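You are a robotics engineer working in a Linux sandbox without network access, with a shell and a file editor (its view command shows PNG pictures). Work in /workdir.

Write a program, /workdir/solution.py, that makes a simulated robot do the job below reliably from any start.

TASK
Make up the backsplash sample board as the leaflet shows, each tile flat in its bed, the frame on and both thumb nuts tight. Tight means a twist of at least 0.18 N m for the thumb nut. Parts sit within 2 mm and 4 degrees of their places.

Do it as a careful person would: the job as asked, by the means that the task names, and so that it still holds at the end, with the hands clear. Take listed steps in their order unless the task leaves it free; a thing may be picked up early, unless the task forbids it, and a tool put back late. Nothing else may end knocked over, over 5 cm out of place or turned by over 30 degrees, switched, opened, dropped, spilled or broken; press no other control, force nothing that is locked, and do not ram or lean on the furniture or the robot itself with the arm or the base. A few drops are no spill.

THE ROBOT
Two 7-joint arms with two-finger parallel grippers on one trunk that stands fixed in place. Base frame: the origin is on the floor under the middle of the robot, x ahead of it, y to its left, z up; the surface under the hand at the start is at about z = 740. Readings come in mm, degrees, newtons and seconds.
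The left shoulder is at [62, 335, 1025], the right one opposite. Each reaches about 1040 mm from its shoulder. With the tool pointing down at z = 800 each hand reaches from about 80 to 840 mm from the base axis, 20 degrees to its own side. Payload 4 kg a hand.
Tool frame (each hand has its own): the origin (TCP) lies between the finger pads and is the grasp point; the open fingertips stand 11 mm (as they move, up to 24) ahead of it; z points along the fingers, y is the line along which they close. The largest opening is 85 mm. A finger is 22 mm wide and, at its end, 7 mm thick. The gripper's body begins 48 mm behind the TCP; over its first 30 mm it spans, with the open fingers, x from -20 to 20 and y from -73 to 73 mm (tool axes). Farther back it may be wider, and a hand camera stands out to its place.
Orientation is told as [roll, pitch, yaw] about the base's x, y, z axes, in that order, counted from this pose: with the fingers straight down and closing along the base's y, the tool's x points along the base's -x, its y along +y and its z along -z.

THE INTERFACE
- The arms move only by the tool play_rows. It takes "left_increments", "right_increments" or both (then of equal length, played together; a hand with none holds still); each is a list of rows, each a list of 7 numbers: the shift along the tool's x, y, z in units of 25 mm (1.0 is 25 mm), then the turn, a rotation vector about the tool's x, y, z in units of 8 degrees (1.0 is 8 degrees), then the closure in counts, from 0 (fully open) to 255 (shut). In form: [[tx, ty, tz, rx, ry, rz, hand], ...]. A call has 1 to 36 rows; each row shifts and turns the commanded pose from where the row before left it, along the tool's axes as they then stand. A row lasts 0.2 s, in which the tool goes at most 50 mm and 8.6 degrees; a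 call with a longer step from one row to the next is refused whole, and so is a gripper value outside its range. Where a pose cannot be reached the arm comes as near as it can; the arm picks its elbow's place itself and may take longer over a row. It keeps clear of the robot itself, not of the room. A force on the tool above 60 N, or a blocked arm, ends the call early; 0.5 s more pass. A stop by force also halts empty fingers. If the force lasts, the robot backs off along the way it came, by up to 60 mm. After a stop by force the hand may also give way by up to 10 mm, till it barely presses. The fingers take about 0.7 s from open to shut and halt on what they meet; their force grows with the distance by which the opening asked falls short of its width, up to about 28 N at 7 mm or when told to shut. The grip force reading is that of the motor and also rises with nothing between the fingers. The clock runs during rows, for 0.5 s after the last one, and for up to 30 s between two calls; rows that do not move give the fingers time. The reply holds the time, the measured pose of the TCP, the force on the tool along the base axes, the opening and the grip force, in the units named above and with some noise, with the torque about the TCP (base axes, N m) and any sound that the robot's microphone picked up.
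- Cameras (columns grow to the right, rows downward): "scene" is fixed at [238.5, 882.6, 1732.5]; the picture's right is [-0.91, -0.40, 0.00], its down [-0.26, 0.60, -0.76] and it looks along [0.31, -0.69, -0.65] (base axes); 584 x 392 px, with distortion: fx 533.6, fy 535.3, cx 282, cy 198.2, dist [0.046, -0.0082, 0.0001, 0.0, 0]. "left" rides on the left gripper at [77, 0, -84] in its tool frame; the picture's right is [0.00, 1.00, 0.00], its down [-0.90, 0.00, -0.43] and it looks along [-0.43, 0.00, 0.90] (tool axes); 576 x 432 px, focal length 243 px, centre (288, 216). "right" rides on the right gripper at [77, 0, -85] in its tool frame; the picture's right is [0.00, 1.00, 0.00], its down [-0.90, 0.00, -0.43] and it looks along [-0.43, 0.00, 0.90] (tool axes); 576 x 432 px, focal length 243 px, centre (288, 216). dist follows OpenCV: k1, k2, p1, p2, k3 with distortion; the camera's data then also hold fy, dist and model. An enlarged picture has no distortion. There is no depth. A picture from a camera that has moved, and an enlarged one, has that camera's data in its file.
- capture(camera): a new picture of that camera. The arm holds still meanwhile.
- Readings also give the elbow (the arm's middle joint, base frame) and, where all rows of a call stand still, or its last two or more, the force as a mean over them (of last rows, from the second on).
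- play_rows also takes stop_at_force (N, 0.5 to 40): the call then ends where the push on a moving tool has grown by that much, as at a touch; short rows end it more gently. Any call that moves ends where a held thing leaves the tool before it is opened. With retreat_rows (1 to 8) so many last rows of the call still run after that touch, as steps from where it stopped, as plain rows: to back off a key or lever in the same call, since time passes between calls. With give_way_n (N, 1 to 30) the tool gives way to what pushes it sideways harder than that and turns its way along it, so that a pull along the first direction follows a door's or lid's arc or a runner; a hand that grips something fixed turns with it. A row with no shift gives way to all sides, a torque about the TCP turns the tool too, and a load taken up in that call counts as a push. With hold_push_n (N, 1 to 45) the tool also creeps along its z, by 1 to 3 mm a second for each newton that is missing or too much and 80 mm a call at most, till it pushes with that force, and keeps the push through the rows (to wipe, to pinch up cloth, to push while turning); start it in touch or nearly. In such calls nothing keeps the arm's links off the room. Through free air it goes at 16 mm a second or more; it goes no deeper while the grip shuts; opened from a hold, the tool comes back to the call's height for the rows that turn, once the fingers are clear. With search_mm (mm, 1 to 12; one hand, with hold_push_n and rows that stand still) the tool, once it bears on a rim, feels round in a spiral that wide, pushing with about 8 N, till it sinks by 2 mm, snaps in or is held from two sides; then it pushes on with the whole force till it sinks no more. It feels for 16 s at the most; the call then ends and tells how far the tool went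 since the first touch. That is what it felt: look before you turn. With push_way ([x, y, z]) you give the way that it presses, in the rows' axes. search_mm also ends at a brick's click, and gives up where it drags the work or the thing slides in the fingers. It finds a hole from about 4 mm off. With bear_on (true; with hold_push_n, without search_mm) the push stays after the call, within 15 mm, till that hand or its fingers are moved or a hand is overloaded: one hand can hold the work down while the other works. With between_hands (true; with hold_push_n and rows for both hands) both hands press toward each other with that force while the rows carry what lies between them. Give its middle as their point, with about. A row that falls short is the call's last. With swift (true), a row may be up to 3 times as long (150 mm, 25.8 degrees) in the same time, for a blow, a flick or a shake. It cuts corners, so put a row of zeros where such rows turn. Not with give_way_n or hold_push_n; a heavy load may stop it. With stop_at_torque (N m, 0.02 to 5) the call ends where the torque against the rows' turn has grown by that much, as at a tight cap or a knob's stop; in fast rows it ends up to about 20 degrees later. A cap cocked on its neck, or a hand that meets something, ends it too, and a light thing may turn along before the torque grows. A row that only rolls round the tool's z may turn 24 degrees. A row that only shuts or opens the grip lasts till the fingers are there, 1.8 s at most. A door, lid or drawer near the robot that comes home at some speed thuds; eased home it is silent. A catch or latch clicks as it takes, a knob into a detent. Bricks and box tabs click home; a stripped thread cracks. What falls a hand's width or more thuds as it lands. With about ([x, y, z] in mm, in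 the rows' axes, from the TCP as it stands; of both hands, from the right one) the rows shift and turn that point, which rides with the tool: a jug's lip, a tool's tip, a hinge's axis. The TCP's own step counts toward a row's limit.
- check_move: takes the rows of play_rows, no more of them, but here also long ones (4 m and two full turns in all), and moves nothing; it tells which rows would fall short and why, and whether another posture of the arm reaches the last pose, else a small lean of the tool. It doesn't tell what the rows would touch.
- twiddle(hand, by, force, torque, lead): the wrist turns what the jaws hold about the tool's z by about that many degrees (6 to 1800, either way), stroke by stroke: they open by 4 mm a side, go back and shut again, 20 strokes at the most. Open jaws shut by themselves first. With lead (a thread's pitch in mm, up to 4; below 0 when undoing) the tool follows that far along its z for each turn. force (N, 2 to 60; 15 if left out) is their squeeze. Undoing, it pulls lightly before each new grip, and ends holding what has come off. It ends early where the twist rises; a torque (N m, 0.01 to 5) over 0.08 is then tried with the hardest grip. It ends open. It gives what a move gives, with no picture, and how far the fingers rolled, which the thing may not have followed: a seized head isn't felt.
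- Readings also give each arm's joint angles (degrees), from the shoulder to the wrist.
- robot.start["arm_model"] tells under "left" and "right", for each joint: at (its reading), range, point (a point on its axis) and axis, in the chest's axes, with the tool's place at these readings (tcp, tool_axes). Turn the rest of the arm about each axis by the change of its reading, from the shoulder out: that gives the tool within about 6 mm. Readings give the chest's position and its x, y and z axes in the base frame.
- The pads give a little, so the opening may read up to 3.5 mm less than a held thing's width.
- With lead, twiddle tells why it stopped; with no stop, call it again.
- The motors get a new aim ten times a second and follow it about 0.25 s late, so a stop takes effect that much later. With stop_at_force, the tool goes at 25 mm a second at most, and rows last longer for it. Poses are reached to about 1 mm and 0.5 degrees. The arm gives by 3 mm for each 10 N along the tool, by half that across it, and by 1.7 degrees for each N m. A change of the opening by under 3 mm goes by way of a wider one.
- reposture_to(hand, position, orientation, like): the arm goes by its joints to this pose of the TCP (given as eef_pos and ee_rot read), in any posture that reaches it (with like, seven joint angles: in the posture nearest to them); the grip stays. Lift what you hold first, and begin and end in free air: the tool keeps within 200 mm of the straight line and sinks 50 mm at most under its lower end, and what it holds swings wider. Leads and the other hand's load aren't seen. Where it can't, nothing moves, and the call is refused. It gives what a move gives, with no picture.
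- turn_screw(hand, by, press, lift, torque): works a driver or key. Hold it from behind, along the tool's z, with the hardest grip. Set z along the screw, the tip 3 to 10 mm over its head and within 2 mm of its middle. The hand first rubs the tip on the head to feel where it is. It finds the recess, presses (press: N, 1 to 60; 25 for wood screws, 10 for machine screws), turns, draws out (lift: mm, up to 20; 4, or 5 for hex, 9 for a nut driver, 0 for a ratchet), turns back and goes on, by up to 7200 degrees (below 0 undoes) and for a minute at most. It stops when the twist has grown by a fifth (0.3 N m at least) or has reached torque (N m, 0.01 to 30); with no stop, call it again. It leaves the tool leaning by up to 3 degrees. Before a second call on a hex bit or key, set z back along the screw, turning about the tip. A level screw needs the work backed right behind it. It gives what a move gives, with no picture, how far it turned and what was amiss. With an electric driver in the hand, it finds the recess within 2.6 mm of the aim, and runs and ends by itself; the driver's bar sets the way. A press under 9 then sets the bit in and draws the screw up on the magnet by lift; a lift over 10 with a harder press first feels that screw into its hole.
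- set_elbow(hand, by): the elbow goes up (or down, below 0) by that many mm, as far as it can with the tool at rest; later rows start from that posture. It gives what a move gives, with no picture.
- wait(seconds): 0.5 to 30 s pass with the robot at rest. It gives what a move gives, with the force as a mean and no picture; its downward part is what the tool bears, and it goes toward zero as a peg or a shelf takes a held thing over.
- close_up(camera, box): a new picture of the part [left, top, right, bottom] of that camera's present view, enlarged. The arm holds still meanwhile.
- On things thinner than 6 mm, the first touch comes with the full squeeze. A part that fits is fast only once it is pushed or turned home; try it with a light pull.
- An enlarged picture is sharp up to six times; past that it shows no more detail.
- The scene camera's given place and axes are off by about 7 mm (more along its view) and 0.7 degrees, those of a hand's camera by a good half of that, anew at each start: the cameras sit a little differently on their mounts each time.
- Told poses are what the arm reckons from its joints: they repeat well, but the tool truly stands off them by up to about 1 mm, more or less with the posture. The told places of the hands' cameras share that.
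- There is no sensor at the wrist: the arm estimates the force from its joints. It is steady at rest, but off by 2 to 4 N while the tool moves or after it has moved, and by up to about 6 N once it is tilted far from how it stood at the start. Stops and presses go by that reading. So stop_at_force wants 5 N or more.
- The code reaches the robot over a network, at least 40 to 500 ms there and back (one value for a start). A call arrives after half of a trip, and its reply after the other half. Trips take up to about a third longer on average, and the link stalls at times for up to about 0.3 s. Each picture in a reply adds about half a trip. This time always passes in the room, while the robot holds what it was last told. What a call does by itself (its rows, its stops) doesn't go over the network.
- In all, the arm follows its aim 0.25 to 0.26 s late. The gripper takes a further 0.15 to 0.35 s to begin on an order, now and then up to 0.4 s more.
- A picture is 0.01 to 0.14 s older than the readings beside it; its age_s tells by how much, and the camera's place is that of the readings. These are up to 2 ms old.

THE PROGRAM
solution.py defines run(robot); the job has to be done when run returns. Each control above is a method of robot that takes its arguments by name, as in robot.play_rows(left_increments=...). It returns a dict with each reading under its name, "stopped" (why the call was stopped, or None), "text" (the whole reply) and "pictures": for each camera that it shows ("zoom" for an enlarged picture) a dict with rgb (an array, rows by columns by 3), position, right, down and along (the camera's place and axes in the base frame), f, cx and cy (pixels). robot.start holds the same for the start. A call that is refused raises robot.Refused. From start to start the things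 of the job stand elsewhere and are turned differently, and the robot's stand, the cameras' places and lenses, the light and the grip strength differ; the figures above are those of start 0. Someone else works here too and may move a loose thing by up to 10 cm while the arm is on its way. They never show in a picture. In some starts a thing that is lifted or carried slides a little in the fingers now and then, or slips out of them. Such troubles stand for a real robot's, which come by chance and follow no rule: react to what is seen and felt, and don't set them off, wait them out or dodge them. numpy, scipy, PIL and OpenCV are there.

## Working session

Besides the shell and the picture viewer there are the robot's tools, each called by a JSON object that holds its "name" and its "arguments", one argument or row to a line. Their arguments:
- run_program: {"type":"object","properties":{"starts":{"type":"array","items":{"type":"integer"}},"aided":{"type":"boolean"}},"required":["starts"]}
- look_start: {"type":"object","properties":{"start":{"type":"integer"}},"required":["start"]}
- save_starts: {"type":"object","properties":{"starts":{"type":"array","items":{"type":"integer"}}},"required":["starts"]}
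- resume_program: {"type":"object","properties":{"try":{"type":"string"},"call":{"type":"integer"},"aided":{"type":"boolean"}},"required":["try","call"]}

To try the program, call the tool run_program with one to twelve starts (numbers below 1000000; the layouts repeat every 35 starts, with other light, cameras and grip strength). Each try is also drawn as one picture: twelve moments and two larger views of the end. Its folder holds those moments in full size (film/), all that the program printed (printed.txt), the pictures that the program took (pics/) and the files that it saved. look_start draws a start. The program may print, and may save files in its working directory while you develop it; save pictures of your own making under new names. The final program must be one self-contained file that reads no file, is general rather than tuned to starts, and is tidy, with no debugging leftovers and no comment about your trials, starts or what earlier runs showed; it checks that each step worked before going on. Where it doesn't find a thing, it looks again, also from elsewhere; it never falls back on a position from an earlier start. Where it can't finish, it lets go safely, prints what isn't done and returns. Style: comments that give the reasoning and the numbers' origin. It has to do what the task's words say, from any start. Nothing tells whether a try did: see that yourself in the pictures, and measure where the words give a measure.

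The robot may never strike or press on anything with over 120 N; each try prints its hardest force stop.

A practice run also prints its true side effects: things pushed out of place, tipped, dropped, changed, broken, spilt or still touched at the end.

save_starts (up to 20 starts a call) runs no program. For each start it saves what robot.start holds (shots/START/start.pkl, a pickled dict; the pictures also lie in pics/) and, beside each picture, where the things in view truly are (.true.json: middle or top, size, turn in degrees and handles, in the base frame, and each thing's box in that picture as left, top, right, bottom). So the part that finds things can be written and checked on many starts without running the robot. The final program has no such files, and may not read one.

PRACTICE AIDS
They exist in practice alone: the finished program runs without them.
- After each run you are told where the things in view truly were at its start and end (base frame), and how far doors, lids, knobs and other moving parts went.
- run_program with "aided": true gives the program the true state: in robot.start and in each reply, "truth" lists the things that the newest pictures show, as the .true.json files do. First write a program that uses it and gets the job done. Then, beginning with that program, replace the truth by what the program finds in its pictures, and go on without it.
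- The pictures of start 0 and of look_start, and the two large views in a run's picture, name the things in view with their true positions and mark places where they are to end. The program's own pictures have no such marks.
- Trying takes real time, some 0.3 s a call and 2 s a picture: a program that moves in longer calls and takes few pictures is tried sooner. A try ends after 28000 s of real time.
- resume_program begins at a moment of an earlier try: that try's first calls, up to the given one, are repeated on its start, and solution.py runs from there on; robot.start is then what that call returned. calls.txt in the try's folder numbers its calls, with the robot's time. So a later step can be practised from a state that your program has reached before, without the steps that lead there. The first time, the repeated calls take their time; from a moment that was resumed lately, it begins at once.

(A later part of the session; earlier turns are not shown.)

```bash
cd /workdir && sed -n 1,360p src/f_job.py
```

```text
# ---------------------------------------------------------------- the job

TRAVEL = TABLE + 110  # TCP height at which the empty fingers clear the rack at the table's end (73 mm)
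HEADROOM = 10.0       # between a carried part and what it passes over
# How far the fingertips reach down a part's side. A tile's 5 mm are the least that hold, since the fingers cannot
# follow it down between its neighbours.
GRIP_DEPTHS = {"frame": 7.3, "nut": 9.0}
TILE_GRIP_DEPTH = 5.2
# How far a part may be from where it was gripped (x, y, z and turns about them): if all is well, and if it has slid.
IN_HAND = {"frame": [(1.5, 1.5, 4, 2, 1.5, 1), (4, 2, 8, 5, 4, 1.5), (10, 2, 14, 9, 8, 2)],
           "nut": [(2, 1, 2, 1, 2, 0), (4, 1, 3, 2, 7, 0), (7, 1, 5, 2, 15, 0)],
           "tile": [(1.5, 1, 2.2, 1, 1.2, 0.7), (4, 1, 3, 1.5, 5, 1), (10, 1.5, 5, 3, 12, 2)]}
SHUT = 255
TIGHT = 0.3                # N m: the 0.18 asked for, and a margin for the arm's rough estimate
PITCH = 1.0                # of the M6 studs
MOST_TROUBLES, MOST_ACTIONS = 24, 140


def name_of(step):
    return f"{step[0]} at ({step[1]:g}, {step[2]:g})" if step != FRAME_STEP else "frame"


class Job:
    def __init__(self, robot):
        self.robot = robot
        self.left, self.right = self.hands = [Hand(robot, "left"), Hand(robot, "right")]
        self.failures = (Trouble, robot.Refused)
        self.layout = Layout(self.hands)
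        self.working = None    # the hand that is over the table; the other one is parked
        self.surveys = 0
        self.doubts = []
        self.astray = []       # parts that have dropped or were not laid well, at their last known poses
        self.done = []
        self.set_down = None   # the part that is at its place but not yet checked
        self.rechecks = []     # steps whose part was found almost home after a mishap
        self.tight = False     # whether the nut in work has taken the full twist

    @property
    def board(self):
        return self.layout.board

    def home(self, step):
        return self.board.pose @ home_of(step)

    @property
    def ahead(self):
        return [step for step in STEPS if step not in self.done]

    def takers(self, kind):
        """The hands that reach the place where the next part of this kind is to go."""
        return self.layout.reaching(self.home(next(step for step in self.ahead if step[0] == kind)).p)

    # ------------------------------------------------------------ getting about

    def rise(self, hand):
        if hand.aim.p[2] < TRAVEL:
            hand.go(hand.aim.at(TRAVEL), step=25)

    def park(self, hand):
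        """Out to the hand's own side, in a posture that leaves the wrist its whole window."""
        self.rise(hand)
        rest = Pose([480, hand.side * 520, 1000], tool_axes(180))
        if hand is self.working:
            hand.go(Pose(rest.p, tool_axes(np.clip(yaw_and_lean(hand.aim.R)[0], 120, 240))))
            self.working = None
        hand.unwind(rest)

    def travel(self, hand, goal, opening=None):
        """Up, across and down."""
        if self.working not in (hand, None):
            self.park(self.working)
        self.working = hand
        self.rise(hand)
        if opening is not None:
            hand.closure = min(SHUT, counts(opening))
        hand.go(*([goal.at(TRAVEL)] if goal.p[2] < TRAVEL else []), goal)

    def over(self, hand, point, z, yaw, back=0.0):
        """An upright pose over a point, drawn in towards the shoulder as far as the reach at that height asks."""
        out = at_height(point - hand.shoulder, 0)
        return Pose(at_height(point - unit(out) * (back + max(0.0, np.linalg.norm(out) - 650)), z), tool_axes(yaw))

    # ------------------------------------------------------------ looking

    def sweep(self):
        """Five overlapping pictures of the table; from one survey to the next they are taken from other places."""
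        aside = (0, -70, 50)[self.surveys % 3]
        rounds = [(self.left, (-40, 240, 520)), (self.right, (-340, -650))]
        views = []
        for hand, places in sorted(rounds, key=lambda pair: pair[0] is not self.working):
            for y in np.add(places, aside):
                # At yaw 90 the camera is 77 mm to the right of the fingers; the lean turns it to the table's middle.
                self.travel(hand, Pose([675, y + 77, 1090], tool_axes(90, [0, -18, 0])), opening=85)
                views.append((hand, hand.look([[x, y + dy, TABLE] for x in (440, 1010) for dy in (-110, 300)])))
        return views

    def seek(self, lost, others):
        """Look closely, from two sides, for a part that has dropped."""
        hand = self.layout.reaching(lost.pose.p)[0]
        views = []
        for yaw in np.array([180, 250 if self.surveys % 2 else 110]):
            # The camera comes to stand nearly over the spot.
            self.travel(hand, self.over(hand, lost.pose.p + 50 * heading(yaw), TABLE + 190, yaw), opening=85)
            views.append(hand.look(Thing("near", lost.pose.at(TABLE), lost.size + 160).outline()))
        return find_dropped(views, lost, others, self.doubts)

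    def survey(self):
        """Find the board and the loose parts afresh."""
        layout = self.layout
        if not self.surveys:
            for hand in self.hands:
                self.park(hand)
        known, kinds = [], [step[0] for step in self.ahead]
        for lost in self.astray:
            others = [part for part in layout.parts if part not in self.astray] + known
            found = lost.kind in kinds and self.seek(lost, others + [Thing(step[0], self.home(step)) for step in self.done])
            if found:
                lost.pose = found.pose
                known.append(lost)
                kinds.remove(lost.kind)
        self.astray = [lost for lost in self.astray if not (lost in known and lost.on_table)]
        taken = self.sweep()
        self.surveys += 1
        views = [view for _, view in taken]
        # Nobody turns the board round, so once it is known only nearby yaws are tried.
        yaws = np.arange(-42, 43, 3) + self.board.pose.yaw if self.board else range(0, 360, 3)
        shape = board_shape(self.done)
        score, pose = Plan(views, TABLE + shape.points[shape.on_top, 2].mean()).candidates(shape, yaws, 1)[0]
        if score < 0.5:
            raise Trouble("the board is not in sight")
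        layout.board = Thing("board", pose.at(TABLE))
        for hand in self.hands:
            if hand.mount is MOUNT:
                self.calibrate(hand)
        for hand, view in taken:
            view.camera = view.tool @ hand.mount
        layout.parts, top = find_parts(views, self.board, kinds, known, layout.known_ground(), self.doubts)
        layout.add_table(top)

    def calibrate(self, hand):
        """The camera sits some millimetres off its given place; views of the ribs at three turns tell where."""
        views = []
        for yaw, back, height in ((90, 0, 170), (180, 0, 170), (270, 60, 210)):
            self.travel(hand, self.over(hand, self.board.pose.p, TABLE + height, yaw, back))
            views.append(hand.look())
        hand.mount, self.board.pose = fit_mount(views, self.board.pose, part_blocks("board", self.board.pose))

    def measure_board(self, hand, views, spread, loose=()):
        """Fit the board's pose. Its height is left free, so that the camera's remaining error is alike for board and load."""
        blocks = part_blocks("board", self.board.pose) + list(loose)
        for step in self.done:
            blocks += part_blocks(step[0], self.home(step)) if step != FRAME_STEP else []
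        for part in self.layout.parts:
            blocks += [] if part.on_table else part_blocks(part.kind, part.pose, 2)
        if hand.load:
            blocks += part_blocks(hand.load.kind, hand.pose @ hand.held, 1)
        fit = locate(views, self.board.pose.at(TABLE), board_shape(self.done), (spread, spread, 2, 0.3, 0.3, spread / 2), blocks)
        if fit.support < 0.5 or fit.count < 15:
            raise Trouble("the board is not where it was")
        if FRAME_STEP not in self.done and self.done:
            # Laid tiles may lie anywhere within their play, so the ribs have the last word.
            fit = refine(views, fit.pose, GRID, (0.25, 0.25, 0.4, 0.1, 0.1, 0.15), blocks)
        self.board.pose = flat(fit.pose.p, fit.pose.yaw)

    def measure_load(self, hand, view):
        """Fit the part's pose in the fingers: as it was gripped, unless the edges clearly show that it has slid."""
        kind = hand.load.kind
        fits = [locate([view], view.tool @ hand.held, SHAPES[kind], spread, held=True)
                for spread in IN_HAND.get(kind, IN_HAND["tile"])]
        fit = max(zip(fits, (1.0, 0.9, 0.8)), key=lambda pair: pair[0].merit * pair[1])[0]
        if fit.support < 0.4:
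            raise Trouble(f"the {kind} cannot be made out in the fingers")
        hand.held = view.tool.inverse() @ fit.pose

    def examine(self, hand, part):
        """A close look at a loose part from where the hand is: at first as lying flat on the table, then as leaning."""
        view = hand.look(np.r_[part.outline(15), part.outline(15, part.height)])
        turn = {"nut": 0, "frame": 4}.get(part.kind, 9)
        fit = locate([view], flat(at_height(part.pose.p, TABLE), part.pose.yaw), SHAPES[part.kind], (10, 10, 2, 0.4, 0.4, turn))
        pose = flat(at_height(fit.pose.p, TABLE), fit.pose.yaw)
        if fit.support < 0.75 or not part.on_table:
            leaning = locate_leaning([view], part, 8)
            if leaning.merit > 1.2 * fit.merit and not Thing(part.kind, leaning.pose).on_table:
                fit, pose = leaning, leaning.pose
        if fit.support < 0.55:
            self.doubts.append(Thing(part.kind, part.pose))
            raise Trouble(f"the {part.kind} is not where it was seen")
        part.pose = pose

    # ------------------------------------------------------------ handling one part

    def close_on(self, hand, kind, width):
        hand.grip(SHUT)
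        self.check_grip(hand, kind, width)

    @staticmethod
    def check_grip(hand, kind, width):
        # The pads give by up to 3.5 mm.
        if not width - 5 < hand.opening < width + 3:
            raise Trouble(f"the {kind} is not in the fingers")

    def pick(self, hand, part, grip, yaw=None):
        """Grip a part, square to its face; yaw tells which way round the wrist is to be."""
        def tool():
            place = part.pose @ grip
            return Pose(place.p, place.turned(180 * (abs(wrap(place.yaw - yaw)) > 90)).R @ TOOL_DOWN)

        yaw = yaw or wrist_yaws((part.pose @ grip).yaw)[0]
        above = Pose(tool().p + UP * (110 if part.kind == "frame" else 65), tool_axes(yaw))
        self.travel(hand, above, opening=part.width + 2 * SPARE)
        self.examine(hand, part)
        if part.kind == "nut":
            # A nut is round, so its axes are taken to be those of the grip.
            part.pose, grip = part.pose @ grip, Pose([0, 0, 0])
        goal, tip = tool(), tip_reach(hand.opening)
        rest = part.height - GRIP_DEPTHS.get(part.kind, TILE_GRIP_DEPTH)
        final = goal.nudged([0, 0, -rest - tip_reach(part.width), 0, 0, 0])
        hand.go(final.raised(13), step=20)
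        hand.settle(final.raised(13), 0.5)
        if part.on_table:
            # The fingertips feel for the table, so that the shallow grip gets its true depth.
            clear = hand.feel(TABLE + tip - 6, expected=TABLE + tip + 2.5) and hand.tips < TABLE + 3
            part.pose = part.pose.at(hand.tips if clear else TABLE)
            final = final.raised(part.pose.p[2] - TABLE)
        else:
            # A millimetre more makes up for the height being known by sight alone.
            clear = not hand.feel(final.p[2] - 1) or hand.pose.p[2] < final.p[2] + 2.5
            final = final.at(hand.pose.p[2] + 0.3)
        if not clear:
            self.layout.cramped.append(goal.p)
            raise Trouble(f"the fingers did not come down beside the {part.kind}")
        hand.play([hand.aim.raised(final.p[2] - hand.pose.p[2])])
        hand.settle(final, 0.4, 2)
        self.close_on(hand, part.kind, part.width)
        hand.load, hand.held = part, final.at(hand.pose.p[2]).inverse() @ part.pose
        self.layout.parts.remove(part)
        self.astray = [lost for lost in self.astray if lost.kind != part.kind or gap_xy(lost.pose.p, part.pose.p) > 100]

    def tool_for(self, hand, place):
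        """The tool pose that puts the load at place, either way round, with the least turn that the arm allows."""
        def cost(tool):
            yaw = yaw_and_lean(tool.R)[0]
            return (abs(yaw - yaw_and_lean(hand.aim.R)[0]) + 50 * max(0.0, abs(yaw - 180) - WINDOW)
                    + 50 * max(0.0, gap_xy(tool.p, hand.shoulder) - REACH))

        if hand.load.kind == "nut":
            place = flat(place.p, (hand.aim @ hand.held).yaw)
        return min((place.turned(turn) @ hand.held.inverse() for turn in (0, 180)), key=cost)

    def ground_under(self, load):
        """The height of what lies under a carried part or close to it; on the table that may be a nut."""
        deck = home_of(STEPS[-1]).p[2] if FRAME_STEP in self.done else BEARER
        obstacles = [(self.board, TABLE + deck)] + [(part, part.top) for part in self.layout.parts]
        for step in STEPS[-2:]:
            obstacles.append((Thing("stud", self.home(step), SIZES["nut"] if step in self.done else (6, 6)), TABLE + STUD + 2))
        reach = Thing("reach", load.pose, load.size + [0, 2 * FINGER_THICK])
        return max([TABLE + HEIGHTS["nut"]] + [top for thing, top in obstacles if reach.gap(thing) < 15])

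    def carry(self, hand, place):
        """Bring the load over place, no higher than what it passes asks: if it slips, it has a short fall."""
        kind = hand.load.kind
        start, goal = hand.aim, self.tool_for(hand, place)
        # The frame swings wide as it turns, so it first comes away from the leaflet.
        stops = [start, start.shifted([min(0.0, goal.p[0] - start.p[0]), 0, 0]), goal] if kind == "frame" else [start, goal]
        way = [start] + [pose for a, b in zip(stops, stops[1:]) for pose in hand.waypoints(a, b, 20, 5 if kind == "frame" else 7)]
        loads = [Thing(kind, pose @ hand.held) for pose in way]
        lifts = [self.ground_under(load) + HEADROOM - load.outline()[:, 2].min() for load in loads]
        # Heights are reached a row early and left a row late, at 8 mm a row.
        rows, heights = np.arange(len(way)), np.array([pose.p[2] for pose in way]) + lifts
        way = [pose.at((heights - 8 * np.maximum(np.abs(rows - row) - 1, 0)).max()) for row, pose in enumerate(way)]
        way[0] = way[0].at(max(way[0].p[2], start.p[2] + 5))
        hand.go(way[0], step=10)
        self.check_grip(hand, kind, hand.load.width)
        hand.follow(way[1:])
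        self.check_grip(hand, kind, hand.load.width)

    def release(self, hand):
        hand.grip(max(0, counts(hand.opening + 2 * SPARE)))
        hand.load = None
        hand.go(hand.aim.raised(45), step=15)

    def lower(self, hand, place):
        """Carry the load to place and set it down by feel; tells whether it got all the way down."""
        self.carry(hand, place)
        goal = self.tool_for(hand, place)
        hand.feel(goal.p[2] - 5, expected=goal.p[2] + 3, step=3)
        self.check_grip(hand, hand.load.kind, hand.load.width)
        return hand.pose.p[2] < goal.p[2] + 4

    def transfer(self, hand, part, place):
        """Carry a part to another place on the table."""
        self.pick(hand, part, self.layout.free_grips(part, hand)[0])
        if not self.lower(hand, place):
            raise Trouble(f"something lies where the {part.kind} was to go")
        lying = hand.pose @ hand.held
        part.pose = flat(at_height(lying.p, TABLE), lying.yaw)
        self.release(hand)
        self.layout.parts.append(part)

    def slide(self, hand, part, shift):
        """Draw a part over the table, under the shut fingertips."""
        goal = part.pose.p + shift
        back = [0, 0, -100 if part.kind == "frame" else -60, 0, 0, 0]
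        self.travel(hand, pressing_pose(hand, part).nudged(back), opening=85)
        self.examine(hand, part)
        tool, shift = pressing_pose(hand, part), at_height(goal - part.pose.p, 0)
        hand.grip(SHUT)
        hand.go(tool.raised(10), step=15)
        if not hand.feel(tool.p[2] - 10, expected=tool.p[2] + 3):
            raise Trouble(f"the fingers did not meet the {part.kind}")
        # The outstretched arm yields 1 mm to 1.5 N, so this presses with some 9 N; rubber grips better than the table.
        start = hand.aim.at(hand.pose.p[2] - 6)
        hand.follow([start] + hand.waypoints(start, start.shifted(shift), 6))
        hand.go(tool.shifted(shift).raised(15), step=15)
        hand.closure = 0
        hand.go(tool.shifted(shift).nudged(back), step=15)
        part.pose = part.pose.shifted(shift)
        self.examine(hand, part)

    # ------------------------------------------------------------ making room and bringing things within reach

    def hand_over(self, part, hands):
        """The first hand puts a part where the others reach it too."""
        place, blockers = self.layout.plan_place(part, hands, hands, [])
        if blockers:
            return self.clear_away(blockers, [Thing(part.kind, place, part.size + 10)])
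        self.transfer(hands[0], part, place)

    def drag(self, part, keep_clear, depth=0):
        """Slide a part that lies too far or too cramped to be gripped."""
        takers = self.layout.reaching(part.pose.p) if part.kind == "frame" else self.takers(part.kind)
        try:
            hand, shift, blockers = self.layout.plan_slide(part, takers, keep_clear)
        except Trouble:
            self.doubts.append(part)
            raise
        if blockers:
            return self.clear_away(blockers, keep_clear + swept(part, shift), depth + 1)
        self.slide(hand, part, shift)

    def clear_away(self, blockers, keep_clear, depth=0):
        """Take one of the parts that lie in the way out of it, which may first need room made for it."""
        if depth > 4:
            raise Trouble("the parts are in each other's way")
        options = []
        for part in (part for part in blockers if part.kind != "frame"):
            for hand in self.layout.able(part):
                with suppress(Trouble):
                    takers = self.takers(part.kind)
                    place, others = self.layout.plan_place(part, [hand], takers, keep_clear)
                    options.append((len(others), hand not in takers, hand, part, place, others))
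        if not options:
            return self.drag(blockers[0], keep_clear, depth)
        _, _, hand, part, place, others = min(options, key=lambda option: option[:2])
        if others:
            return self.clear_away(others, keep_clear + [Thing(part.kind, place, part.size + 10)], depth + 1)
        self.transfer(hand, part, place)
```

```bash
cd /workdir && sed -n 361,700p src/f_job.py; cat src/dev.py
```

```text
    def pull_board(self, shift):
        """Slide the board by the frame if that is on, by a bearer while the beds are empty, or else by a stud."""
        if FRAME_STEP in self.done:
            grips, width, tips, most = grips_on("frame"), BAR_WIDTH, BEARER + 1.5, 120
        elif self.done:
            # The board swivels about a stud, so it goes only a short way before the next look.
            grips, width, tips, most = [flat([x, 0, 0], 90) for x in (STUD_X, -STUD_X)], 6, BEARER + 2, 30
        else:
            grips, width, tips, most = [flat([x, y, 0], 90) for x in (STUD_X, -STUD_X) for y in (0, 35, -35)], 26, RIB + 0.8, 80
        shift = shift * min(1.0, most / np.linalg.norm(shift))

        def cost(choice):
            """A pull in line with the middle, and from ahead of it, turns the board least."""
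            hand, grip = choice
            point, lever = self.board.pose(grip.p), self.board.pose.R @ grip.p
            return (abs(np.cross(lever, unit(shift))[2]) - 0.3 * lever @ unit(shift)
                    + 1000 * (not in_reach(hand, point)) + 1000 * (not in_reach(hand, point + shift)))

        hand, grip = min(((hand, grip) for hand in self.hands for grip in grips), key=cost)
        if cost((hand, grip)) > 500:
            raise Trouble("the board cannot be reached")

        def tool():
            place = self.board.pose @ grip
            return Pose(at_height(place.p, TABLE + tips + tip_reach(width)), tool_axes(wrist_yaws(place.yaw)[0]))

        self.travel(hand, tool().at(TRAVEL), opening=width + 2 * SPARE + 2)
        self.measure_board(hand, [hand.look()], 10)
        goal = tool()
        hand.go(goal.raised(12), step=15)
        if hand.feel(goal.p[2]):
            hand.go(hand.aim.raised(0.8))
        self.close_on(hand, "board", width)
        stopped = hand.play(hand.waypoints(hand.aim, hand.aim.shifted(shift), 5))
        hand.aim = hand.pose
        self.release(hand)
        if stopped:
            raise Trouble(f"the {hand.name} arm {stopped}")
        self.survey()

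    # ------------------------------------------------------------ the leaflet's steps

    def hover(self, hand, step, height):
        """Hold the load at this height over its place and look at both. Returns the tool pose that puts it home.

        Load and board are measured from the same camera pose, so that errors of the arm and the camera cancel.
        """
        self.carry(hand, self.home(step))
        for _ in range(3):
            hand.go(self.tool_for(hand, self.home(step).raised(height)), step=10)
            load = Thing(hand.load.kind, hand.pose @ hand.held)
            views = [hand.look()] + ([hand.look(load.outline(14, load.height))] if load.kind != "frame" else [])
            self.measure_load(hand, views[-1])
            self.measure_board(hand, views, 8)
            # If much is left to correct, the correction is checked by another look.
            if np.abs(hand.aim.offset_to(self.tool_for(hand, self.home(step).raised(height)))).max() < 2:
                break
        return self.tool_for(hand, self.home(step))

    def leave(self, hand, step):
        """From here on the load is no longer carried, but waits at its place to be checked."""
        self.set_down, hand.load = hand.load, None
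        self.set_down.pose = self.home(step)

    def lay_tile(self, hand, step):
        goal = self.hover(hand, step, THICK + 7)
        # The joints are too narrow for a finger: the tips stay just above the neighbours and the tile drops home.
        tips = min(goal([x, 0, tip_reach(hand.opening)])[2] for x in (-FINGER_WIDTH / 2, FINGER_WIDTH / 2))
        goal = goal.raised(max(0.0, self.home(step).p[2] + THICK + 0.5 - tips))
        hand.go(goal, step=3)
        hand.settle(goal, 0.15, 10)
        self.leave(hand, step)
        self.release(hand)

    def press(self, hand, point, yaw):
        """Touch a point with the shut fingertips; returns the height at which they bear."""
        tool = Pose(point + UP * tip_reach(0), tool_axes(yaw))
        hand.closure = SHUT
        hand.go(tool.raised(30), tool.raised(6), step=15)
        hand.feel(tool.p[2] - 7, expected=tool.p[2] + 1.5)
        return hand.tips

    def check_tile(self, step):
        """Look at the tile and press on it; if it rides on a rib, rub it about until it drops in."""
        kind, shape = step[0], SHAPES[step[0]]
        hands = self.layout.reaching(self.home(step).p)
        hand = self.working if self.working in hands else hands[0]
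        yaw = min(wrist_yaws(self.board.pose.yaw), key=lambda yaw: abs(yaw - yaw_and_lean(hand.aim.R)[0]))
        for attempt in range(4):
            stand = Pose(self.home(step).p + UP * 80, tool_axes(yaw))
            if hand is self.working and gap_xy(hand.aim.p, stand.p) < 15:
                hand.closure = counts(60)
                hand.go(stand, step=25)
            else:
                self.travel(hand, stand, opening=60)
            views = [hand.look(), hand.look(Thing(kind, self.home(step)).outline(14, THICK))]
            self.measure_board(hand, views, 6, part_blocks(kind, self.home(step), 2))
            home = self.home(step)
            seated = locate(views[1:], home, shape, (0.8, 0.8, 0.5, 0.3, 0.3, 0.8))
            free = locate(views[1:], home.raised(2), shape, (7, 7, 5, 12, 7, 7))
            looks_seated = seated.support > 0.6 and seated.count > 0.85 * free.count
            if not looks_seated and free.support < 0.55:
                raise Trouble(f"the {kind} is not at its bed")
            tile = home if looks_seated else free.pose
            rise = self.press(hand, tile([0, 0, THICK]), yaw + wrap(tile.yaw - yaw, 180)) - (TABLE + FLOOR + THICK)
            if rise < -3:
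                raise Trouble(f"the {kind}'s bed is empty")
            # On a rib its middle stands at least 2 mm high.
            if rise < (1.5 if looks_seated else 0.7):
                return hand.go(hand.aim.raised(40), step=20)
            middle = hand.aim.shifted(at_height(home.p - tile.p, 0))
            middle = Pose(middle.p, rot_z(wrap(home.yaw - tile.yaw, 180)) @ middle.R)
            # The arm lags 1 to 2 mm behind its aim against the friction, so the spiral is wider than the play.
            spiral = [Pose(middle.p + heading(36 * k) * min(0.15 * k, 2.5 + 0.5 * attempt), rot_z(1.5 * np.sin(0.9 * k)) @ middle.R)
                      for k in range(28)]
            hand.play((hand.waypoints(hand.aim, middle, 1.5, 2, ease=False) + spiral + [middle])[:36], hold_push_n=7)
            hand.aim = hand.pose
            hand.go(hand.aim.raised(20), step=10)
        raise Trouble(f"the {kind} does not go down in its bed")

    def frame_grip(self, frame, hand):
        """A grip and tool yaw with which the hand can both pick up the frame and put it on."""
        for grip in self.layout.free_grips(frame, hand):
            for yaw in wrist_yaws(frame.pose.yaw):
                for turn in (0, 180):
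                    place = self.home(FRAME_STEP) @ flat([0, 0, 0], turn)
                    if in_reach(hand, place(grip.p)) and abs(wrap(yaw + place.yaw - frame.pose.yaw - 180)) <= WINDOW:
                        return grip, yaw
        return None

    def put_frame(self, hand, step):
        for _ in range(3):
            goal = self.hover(hand, step, STUD - BEARER + 8)
            hand.go(goal.raised(STUD - BEARER + 2), step=4)
            hand.settle(goal.raised(STUD - BEARER + 2), 0.2, 6)
            hand.feel(goal.p[2] - 2)
            self.check_grip(hand, "frame", BAR_WIDTH)
            self.measure_load(hand, hand.look())
            # Once both holes are past the studs' pointed ends, the frame can only slide down them.
            holes = (hand.pose @ hand.held)([[STUD_X, 0, 0], [-STUD_X, 0, 0]])
            if holes[:, 2].max() < TABLE + STUD - 6:
                self.leave(hand, step)
                return self.release(hand)
        raise Trouble("the frame does not go on the studs")

    def check_frame(self, step):
        """See that the frame lies on its bearers, and press it down where it stands up."""
        for _ in range(4):
            hand = self.working or self.layout.reaching(self.board.pose.p)[0]
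            self.travel(hand, self.over(hand, self.board.pose.p, TABLE + 170, 180), opening=85)
            fit = locate([hand.look()], self.home(step).raised(4), SHAPES["frame"], (8, 8, 10, 8, 5, 3))
            # Off the studs it would either stand on them or lie at least 15 mm to the side.
            if fit.support < 0.6 or np.abs(self.home(step).offset_to(fit.pose)[[0, 1, 5]]).max() > 4:
                raise Trouble("the frame is not on the studs")
            spots = fit.pose([[x, y, HEIGHTS["frame"]] for x in (-100, 0, 100) for y in (BAR_Y, -BAR_Y)])
            rises = spots[:, 2] - self.home(step).p[2] - HEIGHTS["frame"]
            if rises.max() < 2.5:
                return
            reached = [any(in_reach(hand, spot) for hand in self.hands) for spot in spots]
            spot = spots[np.where(reached, rises, -np.inf).argmax()]
            hand = self.layout.reaching(spot)[0]
            self.travel(hand, Pose(at_height(spot, TRAVEL), tool_axes(180)), opening=0)
            self.press(hand, spot, 180)
            hand.feel(TABLE + BEARER + HEIGHTS["frame"] + tip_reach(0) - 3)
        raise Trouble("the frame does not go down on its bearers")

    def put_nut(self, hand, step):
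        self.tight = False
        tip = STUD - home_of(step).p[2]
        for _ in range(3):
            goal = self.hover(hand, step, tip + 7).raised(tip)
            hand.go(goal.raised(2), step=4)
            hand.settle(goal.raised(2), 0.25, 6)
            hand.feel(goal.p[2] - 12, step=1)
            # On the stud's pointed end the nut sinks some 4 mm before the thread stops it.
            if hand.pose.p[2] > goal.p[2] - 2:
                hand.play([hand.aim] * 3, hold_push_n=8, search_mm=3)
                hand.aim = hand.pose
            self.check_grip(hand, "nut", hand.load.width)
            if hand.pose.p[2] < goal.p[2] - 2:
                self.leave(hand, step)
                return self.screw(hand)
        raise Trouble("the nut does not go on the stud")

    def screw(self, hand):
        """Run the nut in the jaws down: some 7 turns, of which a call makes up to 3."""
        for _ in range(6):
            hand.reading = self.robot.twiddle(hand=hand.name, by=1800, force=15, torque=TIGHT, lead=PITCH)
            stopped = hand.reading["stopped"]
            if stopped:
                self.tight = "rose to the torque" in stopped
                break
        hand.aim, hand.closure = hand.pose, counts(40)
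        hand.go(hand.aim.raised(45), step=12)

    def check_nut(self, step):
        """A nut is done when it has taken the twist and is seen to lie on the frame; a cocked one stops higher."""
        hand = self.layout.reaching(self.home(step).p)[0]
        hand = self.working if self.working in self.layout.reaching(self.home(step).p) else hand
        for _ in range(3):
            self.travel(hand, Pose(self.home(step).p + UP * 70, tool_axes(180)), opening=40)
            nut = Thing("nut", self.home(step))
            views = [hand.look(), hand.look(np.r_[nut.outline(12), nut.outline(12, 26)])]
            self.measure_board(hand, views[:1], 8, part_blocks("nut", self.home(step).raised(5), 6))
            fit = locate(views[1:], self.home(step).raised(4), SHAPES["nut"], (1, 1, 8, 4, 4, 0))
            if fit.support < 0.5:
                raise Trouble("the nut is not on the stud")
            rise = fit.pose.p[2] - self.home(step).p[2]
            if self.tight and rise < 2:
                return
            goal = Pose(self.home(step).p + UP * (max(rise, 0) + nut.height - GRIP_DEPTHS["nut"] + tip_reach(26)), tool_axes(180))
            hand.go(goal.raised(12), step=15)
            hand.settle(goal.raised(12))
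            hand.feel(goal.p[2])
            if self.tight:
                hand.reading = self.robot.twiddle(hand=hand.name, by=-360, force=25, lead=-PITCH)
            self.screw(hand)
        raise Trouble("the nut does not run down")

    # ------------------------------------------------------------ the loop

    def advance(self, step):
        """Do the one thing that the step needs next."""
        kind, layout = step[0], self.layout
        put, check = {"frame": (self.put_frame, self.check_frame),
                      "nut": (self.put_nut, self.check_nut)}.get(kind, (self.lay_tile, self.check_tile))
        if self.set_down:
            check(step)
            self.done.append(step)
            self.astray = [lost for lost in self.astray if lost is not self.set_down]
            kinds = [ahead[0] for ahead in self.ahead]
            layout.parts = [part for part in layout.parts if part is not self.set_down and part.kind in kinds]
            self.set_down = None
            return
        strays = [part for part in layout.parts if not part.on_table and part.kind != kind]
        if strays:
            return self.clear_away(strays, [])
        # The studs need not be within reach until the frame is on and the table has emptied.
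        shift, blockers = layout.plan_board([ahead for ahead in self.ahead if (ahead[0] == "nut") == (kind == "nut")])
        if blockers:
            return self.clear_away(blockers, swept(self.board, shift))
        if shift is not None:
            return self.pull_board(shift)
        parts = [part for part in layout.parts if part.kind == kind]
        if not parts:
            raise Trouble(f"no {kind} is in sight")
        if kind == "frame":
            part, hand = parts[0], self.layout.reaching(parts[0].pose.p)[0]
            grip = self.frame_grip(part, hand)
            if not grip:
                return self.drag(part, [])
        else:
            takers = self.layout.reaching(self.home(step).p)
            # Of like parts, one that has dropped on the board comes first, then the one that is easiest to get.
            part = min(parts, key=lambda part: (part.on_table, not self.layout.able(part), not set(self.layout.able(part)) & set(takers),
                                                gap_xy(part.pose.p, self.board.pose.p)))
            able = self.layout.able(part)
            if not able:
                return self.drag(part, [])
            if not set(able) & set(takers):
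                return self.hand_over(part, able + takers)
            hand = next(hand for hand in takers if hand in able)
            grip = (min(layout.free_grips(part, hand), key=lambda grip: abs(wrap((part.pose @ grip).yaw, 180))),)
        self.pick(hand, part, *grip)
        put(hand, step)

    def let_go(self):
        """Put what is held back where it came from, or note where it fell, and lift the hand off the work."""
        hand = self.working
        if hand is None:
            return
        hand.aim, part = hand.pose, hand.load
        if part:
            with suppress(*self.failures):
                self.check_grip(hand, part.kind, part.width)
                try:
                    self.lower(hand, part.pose)
                except self.failures:
                    self.check_grip(hand, part.kind, part.width)
                    hand.feel(TABLE + tip_reach(hand.opening))
            part.pose = hand.pose @ hand.held
            self.astray.append(part)
        self.release(hand)

    def recover(self):
        """Let go and look again. A part that has fallen almost home is checked there, and not picked up again."""
        if self.set_down and self.set_down not in self.astray:
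            self.astray.append(self.set_down)
        self.set_down = None
        self.let_go()
        self.survey()
        step = self.ahead[0]
        for part in (part for part in self.layout.parts if part.kind == step[0] and self.rechecks.count(step) < 2):
            home = self.home(step)
            askew = part.kind != "nut" and abs(wrap(part.pose.yaw - home.yaw, 180)) > 6
            if gap_xy(part.pose.p, home.p) < 4 and not askew:
                self.rechecks.append(step)
                self.set_down = part

    def run(self):
        troubles, unsure = 0, True
        for _ in range(MOST_ACTIONS):
            if not self.ahead or troubles >= MOST_TROUBLES:
                break
            try:
                if unsure:
                    self.recover()
                    unsure = False
                self.advance(self.ahead[0])
            except self.failures as trouble:
                print(f"Working on the {name_of(self.ahead[0])}: {trouble}. Looking again.")
                troubles, unsure = troubles + 1, True
        with suppress(*self.failures):
            self.let_go()
        with suppress(*self.failures):
            self.park(self.working or self.left)
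        if self.ahead:
            print("Not done: " + "; ".join(name_of(step) for step in self.ahead))
        else:
            print("The board is made up: ten tiles, the frame, both nuts tight.")


def run(robot):
    Job(robot).run()


# ======== development only: logging wrappers
import pickle, time, traceback, functools
LOG = open('log.txt', 'w')
np.set_printoptions(suppress=True, linewidth=220)
DEV = dict(t=0, call=0, n=0, job=None, truth=None, ctx=[], views=[])
def log(*a): print(f"[{DEV['call']} {DEV['t']:.0f}s]" + ' ' * len(DEV['ctx']), *a, file=LOG, flush=True)
def P(p): return f'{np.round(p.p,1).tolist()} y{p.yaw:.1f} t{p.tilt:.1f}'
def show(x):
    if isinstance(x, Hand): return x.name
    if isinstance(x, Thing): return f'{x.kind}@{np.round(x.pose.p).astype(int).tolist()}/{x.pose.yaw:.0f}'
    if isinstance(x, Pose): return P(x)
    if isinstance(x, View): return f'v{x.n}'
    if isinstance(x, Block): return 'b'
    if isinstance(x, np.ndarray): return str(np.round(x, 1).tolist())
    if isinstance(x, (list, tuple)): return '[' + ','.join(show(v) for v in x[:4]) + ('..' if len(x) > 4 else '') + ']'
    if isinstance(x, float): return f'{x:.2f}'
    return str(x)
class Spy:
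    def __init__(s, r): s.r = r; s.Refused = r.Refused; s.start = r.start
    def __getattr__(s, k):
        def f(**kw):
            out = getattr(s.r, k)(**kw); DEV['call'] += 1; DEV['t'] = out.get('time', DEV['t'])
            if 'truth' in out and k in ('capture', 'close_up'): DEV['truth'] = out['truth']
            extra = [l for l in out['text'].split('\n') if not l.startswith(('left_', 'right_', 'chest', 'time', 'stopped in', 'left joints', 'right joints'))] if k in ('play_rows', 'twiddle') else []
            if k == 'twiddle' or extra or (out.get('stopped') and 'changed by as much' not in out['stopped']):
                h = DEV['job'].working; n = h.name if h else 'left'
                log('!', k, out[n + '_eef_pos'], out[n + '_opening'], (out.get('stopped') or '')[:150], ' | '.join(extra)[:250])
            return out
        return f
def trace(cls, name, after=None):
    f = getattr(cls, name)
    def g(*a, **k):
        if after is None: log('>', name, *[show(x) for x in a[1:]])
        DEV['ctx'].append(name)
        try: r = f(*a, **k)
        except Trouble as t:
            if not hasattr(t, 'said'): t.said = 1; log('TROUBLE', t)
            raise
        finally: DEV['ctx'].pop()
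        if after: after(r, *a)
        return r
    setattr(cls, name, g)
for n in 'survey pick transfer slide pull_board lay_tile check_tile put_frame check_frame put_nut check_nut screw let_go'.split(): trace(Job, n)
trace(Job, 'survey', lambda r, j: log('found', show(j.board), *[show(p) for p in j.layout.parts]))
trace(Job, 'calibrate', lambda r, j, h: log('mount', h.name, np.round(MOUNT.offset_to(h.mount), 2), P(j.board.pose)))
trace(Job, 'press', lambda r, j, h, *a: log('press', round(r - 764, 2)))
trace(Job, 'pick', lambda r, j, h, p, *a: log('picked ground', round(p.pose.p[2] - 740, 2), 'o', h.opening, 'held', np.round(h.held.p, 2), 'j', h.reading[h.name + '_joint angles']))
trace(Hand, "settle", lambda r, h, goal, *a: a and a[0] < .3 and log("settled", np.round(goal.offset_to(h.pose), 2)))
trace(Job, "seek", lambda r, j, lost, *a: log("seek", show(lost), "->", r and P(r.pose), [(t["centre"], t["yaw"], t["tilt"]) for t in DEV["truth"] or [] if gap_xy(t["centre"], lost.pose.p) < 90 and t["size"][0] == lost.size[0]]))
trace(Hand, 'feel', lambda r, h, lowest, *a: DEV['ctx'][-1] in ('put_frame', 'put_nut', 'slide', 'pull_board', 'transfer') and log('feel', r, round(h.pose.p[2] - lowest, 1)))
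_look = Hand.look
def look(h, *a):
    v = _look(h, *a); v.n = DEV['n']; DEV['n'] += 1; j = DEV['job']; T = lambda p: p and (p.p, p.R)
    d = dict(tag='/'.join(DEV['ctx']), hand=h.name, rgb=v.rgb, f=v.f, centre=v.centre, tool=T(v.tool), camera=T(v.camera), opening=v.opening, truth=DEV['truth'],
             board=T(j.board and j.board.pose), done=list(j.done), load=h.load and h.load.kind, held=T(h.held), call=DEV['call'])
    d['rgb'] = cv2.imencode('.png', d['rgb'])[1]
    pickle.dump(d, open('views.pk', 'ab'))
    return v
Hand.look = look
_locate = locate
def locate(views, pose, shape, spread, blocks=(), held=False):
    f = _locate(views, pose, shape, spread, blocks, held)
    name = [k for k, s in SHAPES.items() if s is shape] or ['board']
    if not {'calibrate', 'seek', 'lean'} & set(DEV['ctx']):
        log('fit', name[0], 'H' if held else '', show(views), spread[0], np.round(pose.offset_to(f.pose), 2), f's{f.support:.2f} w{f.sides:.2f} n{f.count}', np.round(f.sigma[[0, 1, 2, 5]], 2))
    return f
def note_truth(r, j, step):
    if DEV['truth']:
        h = j.home(step).p; t = min([t for t in DEV['truth'] if 'board' not in t['name'] and ('frame' in t['name']) == (step[0] == 'frame')], key=lambda t: gap_xy(t['centre'], h))
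        log('TRUTH', step, t['foot_top_z'], t['tilt'], np.round(np.array(t['centre'][:2]) - h[:2], 1))
for n in ('check_tile', 'check_frame', 'check_nut'): trace(Job, n, note_truth)
import random
INJECT = 0
_carry, _follow = Job.carry, Hand.follow
def carry(j, h, place):
    DEV['inject'] = random.random() < INJECT and 'let_go' not in DEV['ctx']; DEV['carrying'] = 1
    try: _carry(j, h, place)
    finally: DEV['inject'] = False
def follow(h, poses):
    if DEV.get('inject') and len(poses) > 8:
        DEV['inject'] = False; k = random.randrange(1, len(poses) - 3); way = [h.aim] + poses[:k + 3][-36:]
        rows = [np.r_[q[:3] / 25, q[3:] / 8].tolist() + [255] for q in (a.offset_to(b) for a, b in zip(way, way[1:]))]
        for r in rows[-4:]: r[6] = counts(h.opening + 6)
        h.reading = h.robot.play_rows(**{h.name + '_increments': rows}); h.aim = way[-1]; h.grip(255)
        log('INJECT drop', h.load.kind, P(h.pose @ h.held)); raise Trouble('injected drop')
    _follow(h, poses)
Job.carry, Hand.follow = carry, follow
def run(robot):
    DEV['job'] = job = Job(Spy(robot)); t0 = time.process_time()
    try: job.run()
    except Exception: log(traceback.format_exc()); print('CRASH', traceback.format_exc()[-400:])
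    log('END cpu', round(time.process_time() - t0))
_lean = locate_leaning
def locate_leaning(views, thing, reach):
    DEV['ctx'].append('lean'); f = _lean(views, thing, reach); DEV['ctx'].pop()
    log('lean', show(views), show(thing), P(f.pose), f's{f.support:.2f} n{f.count}'); return f
```

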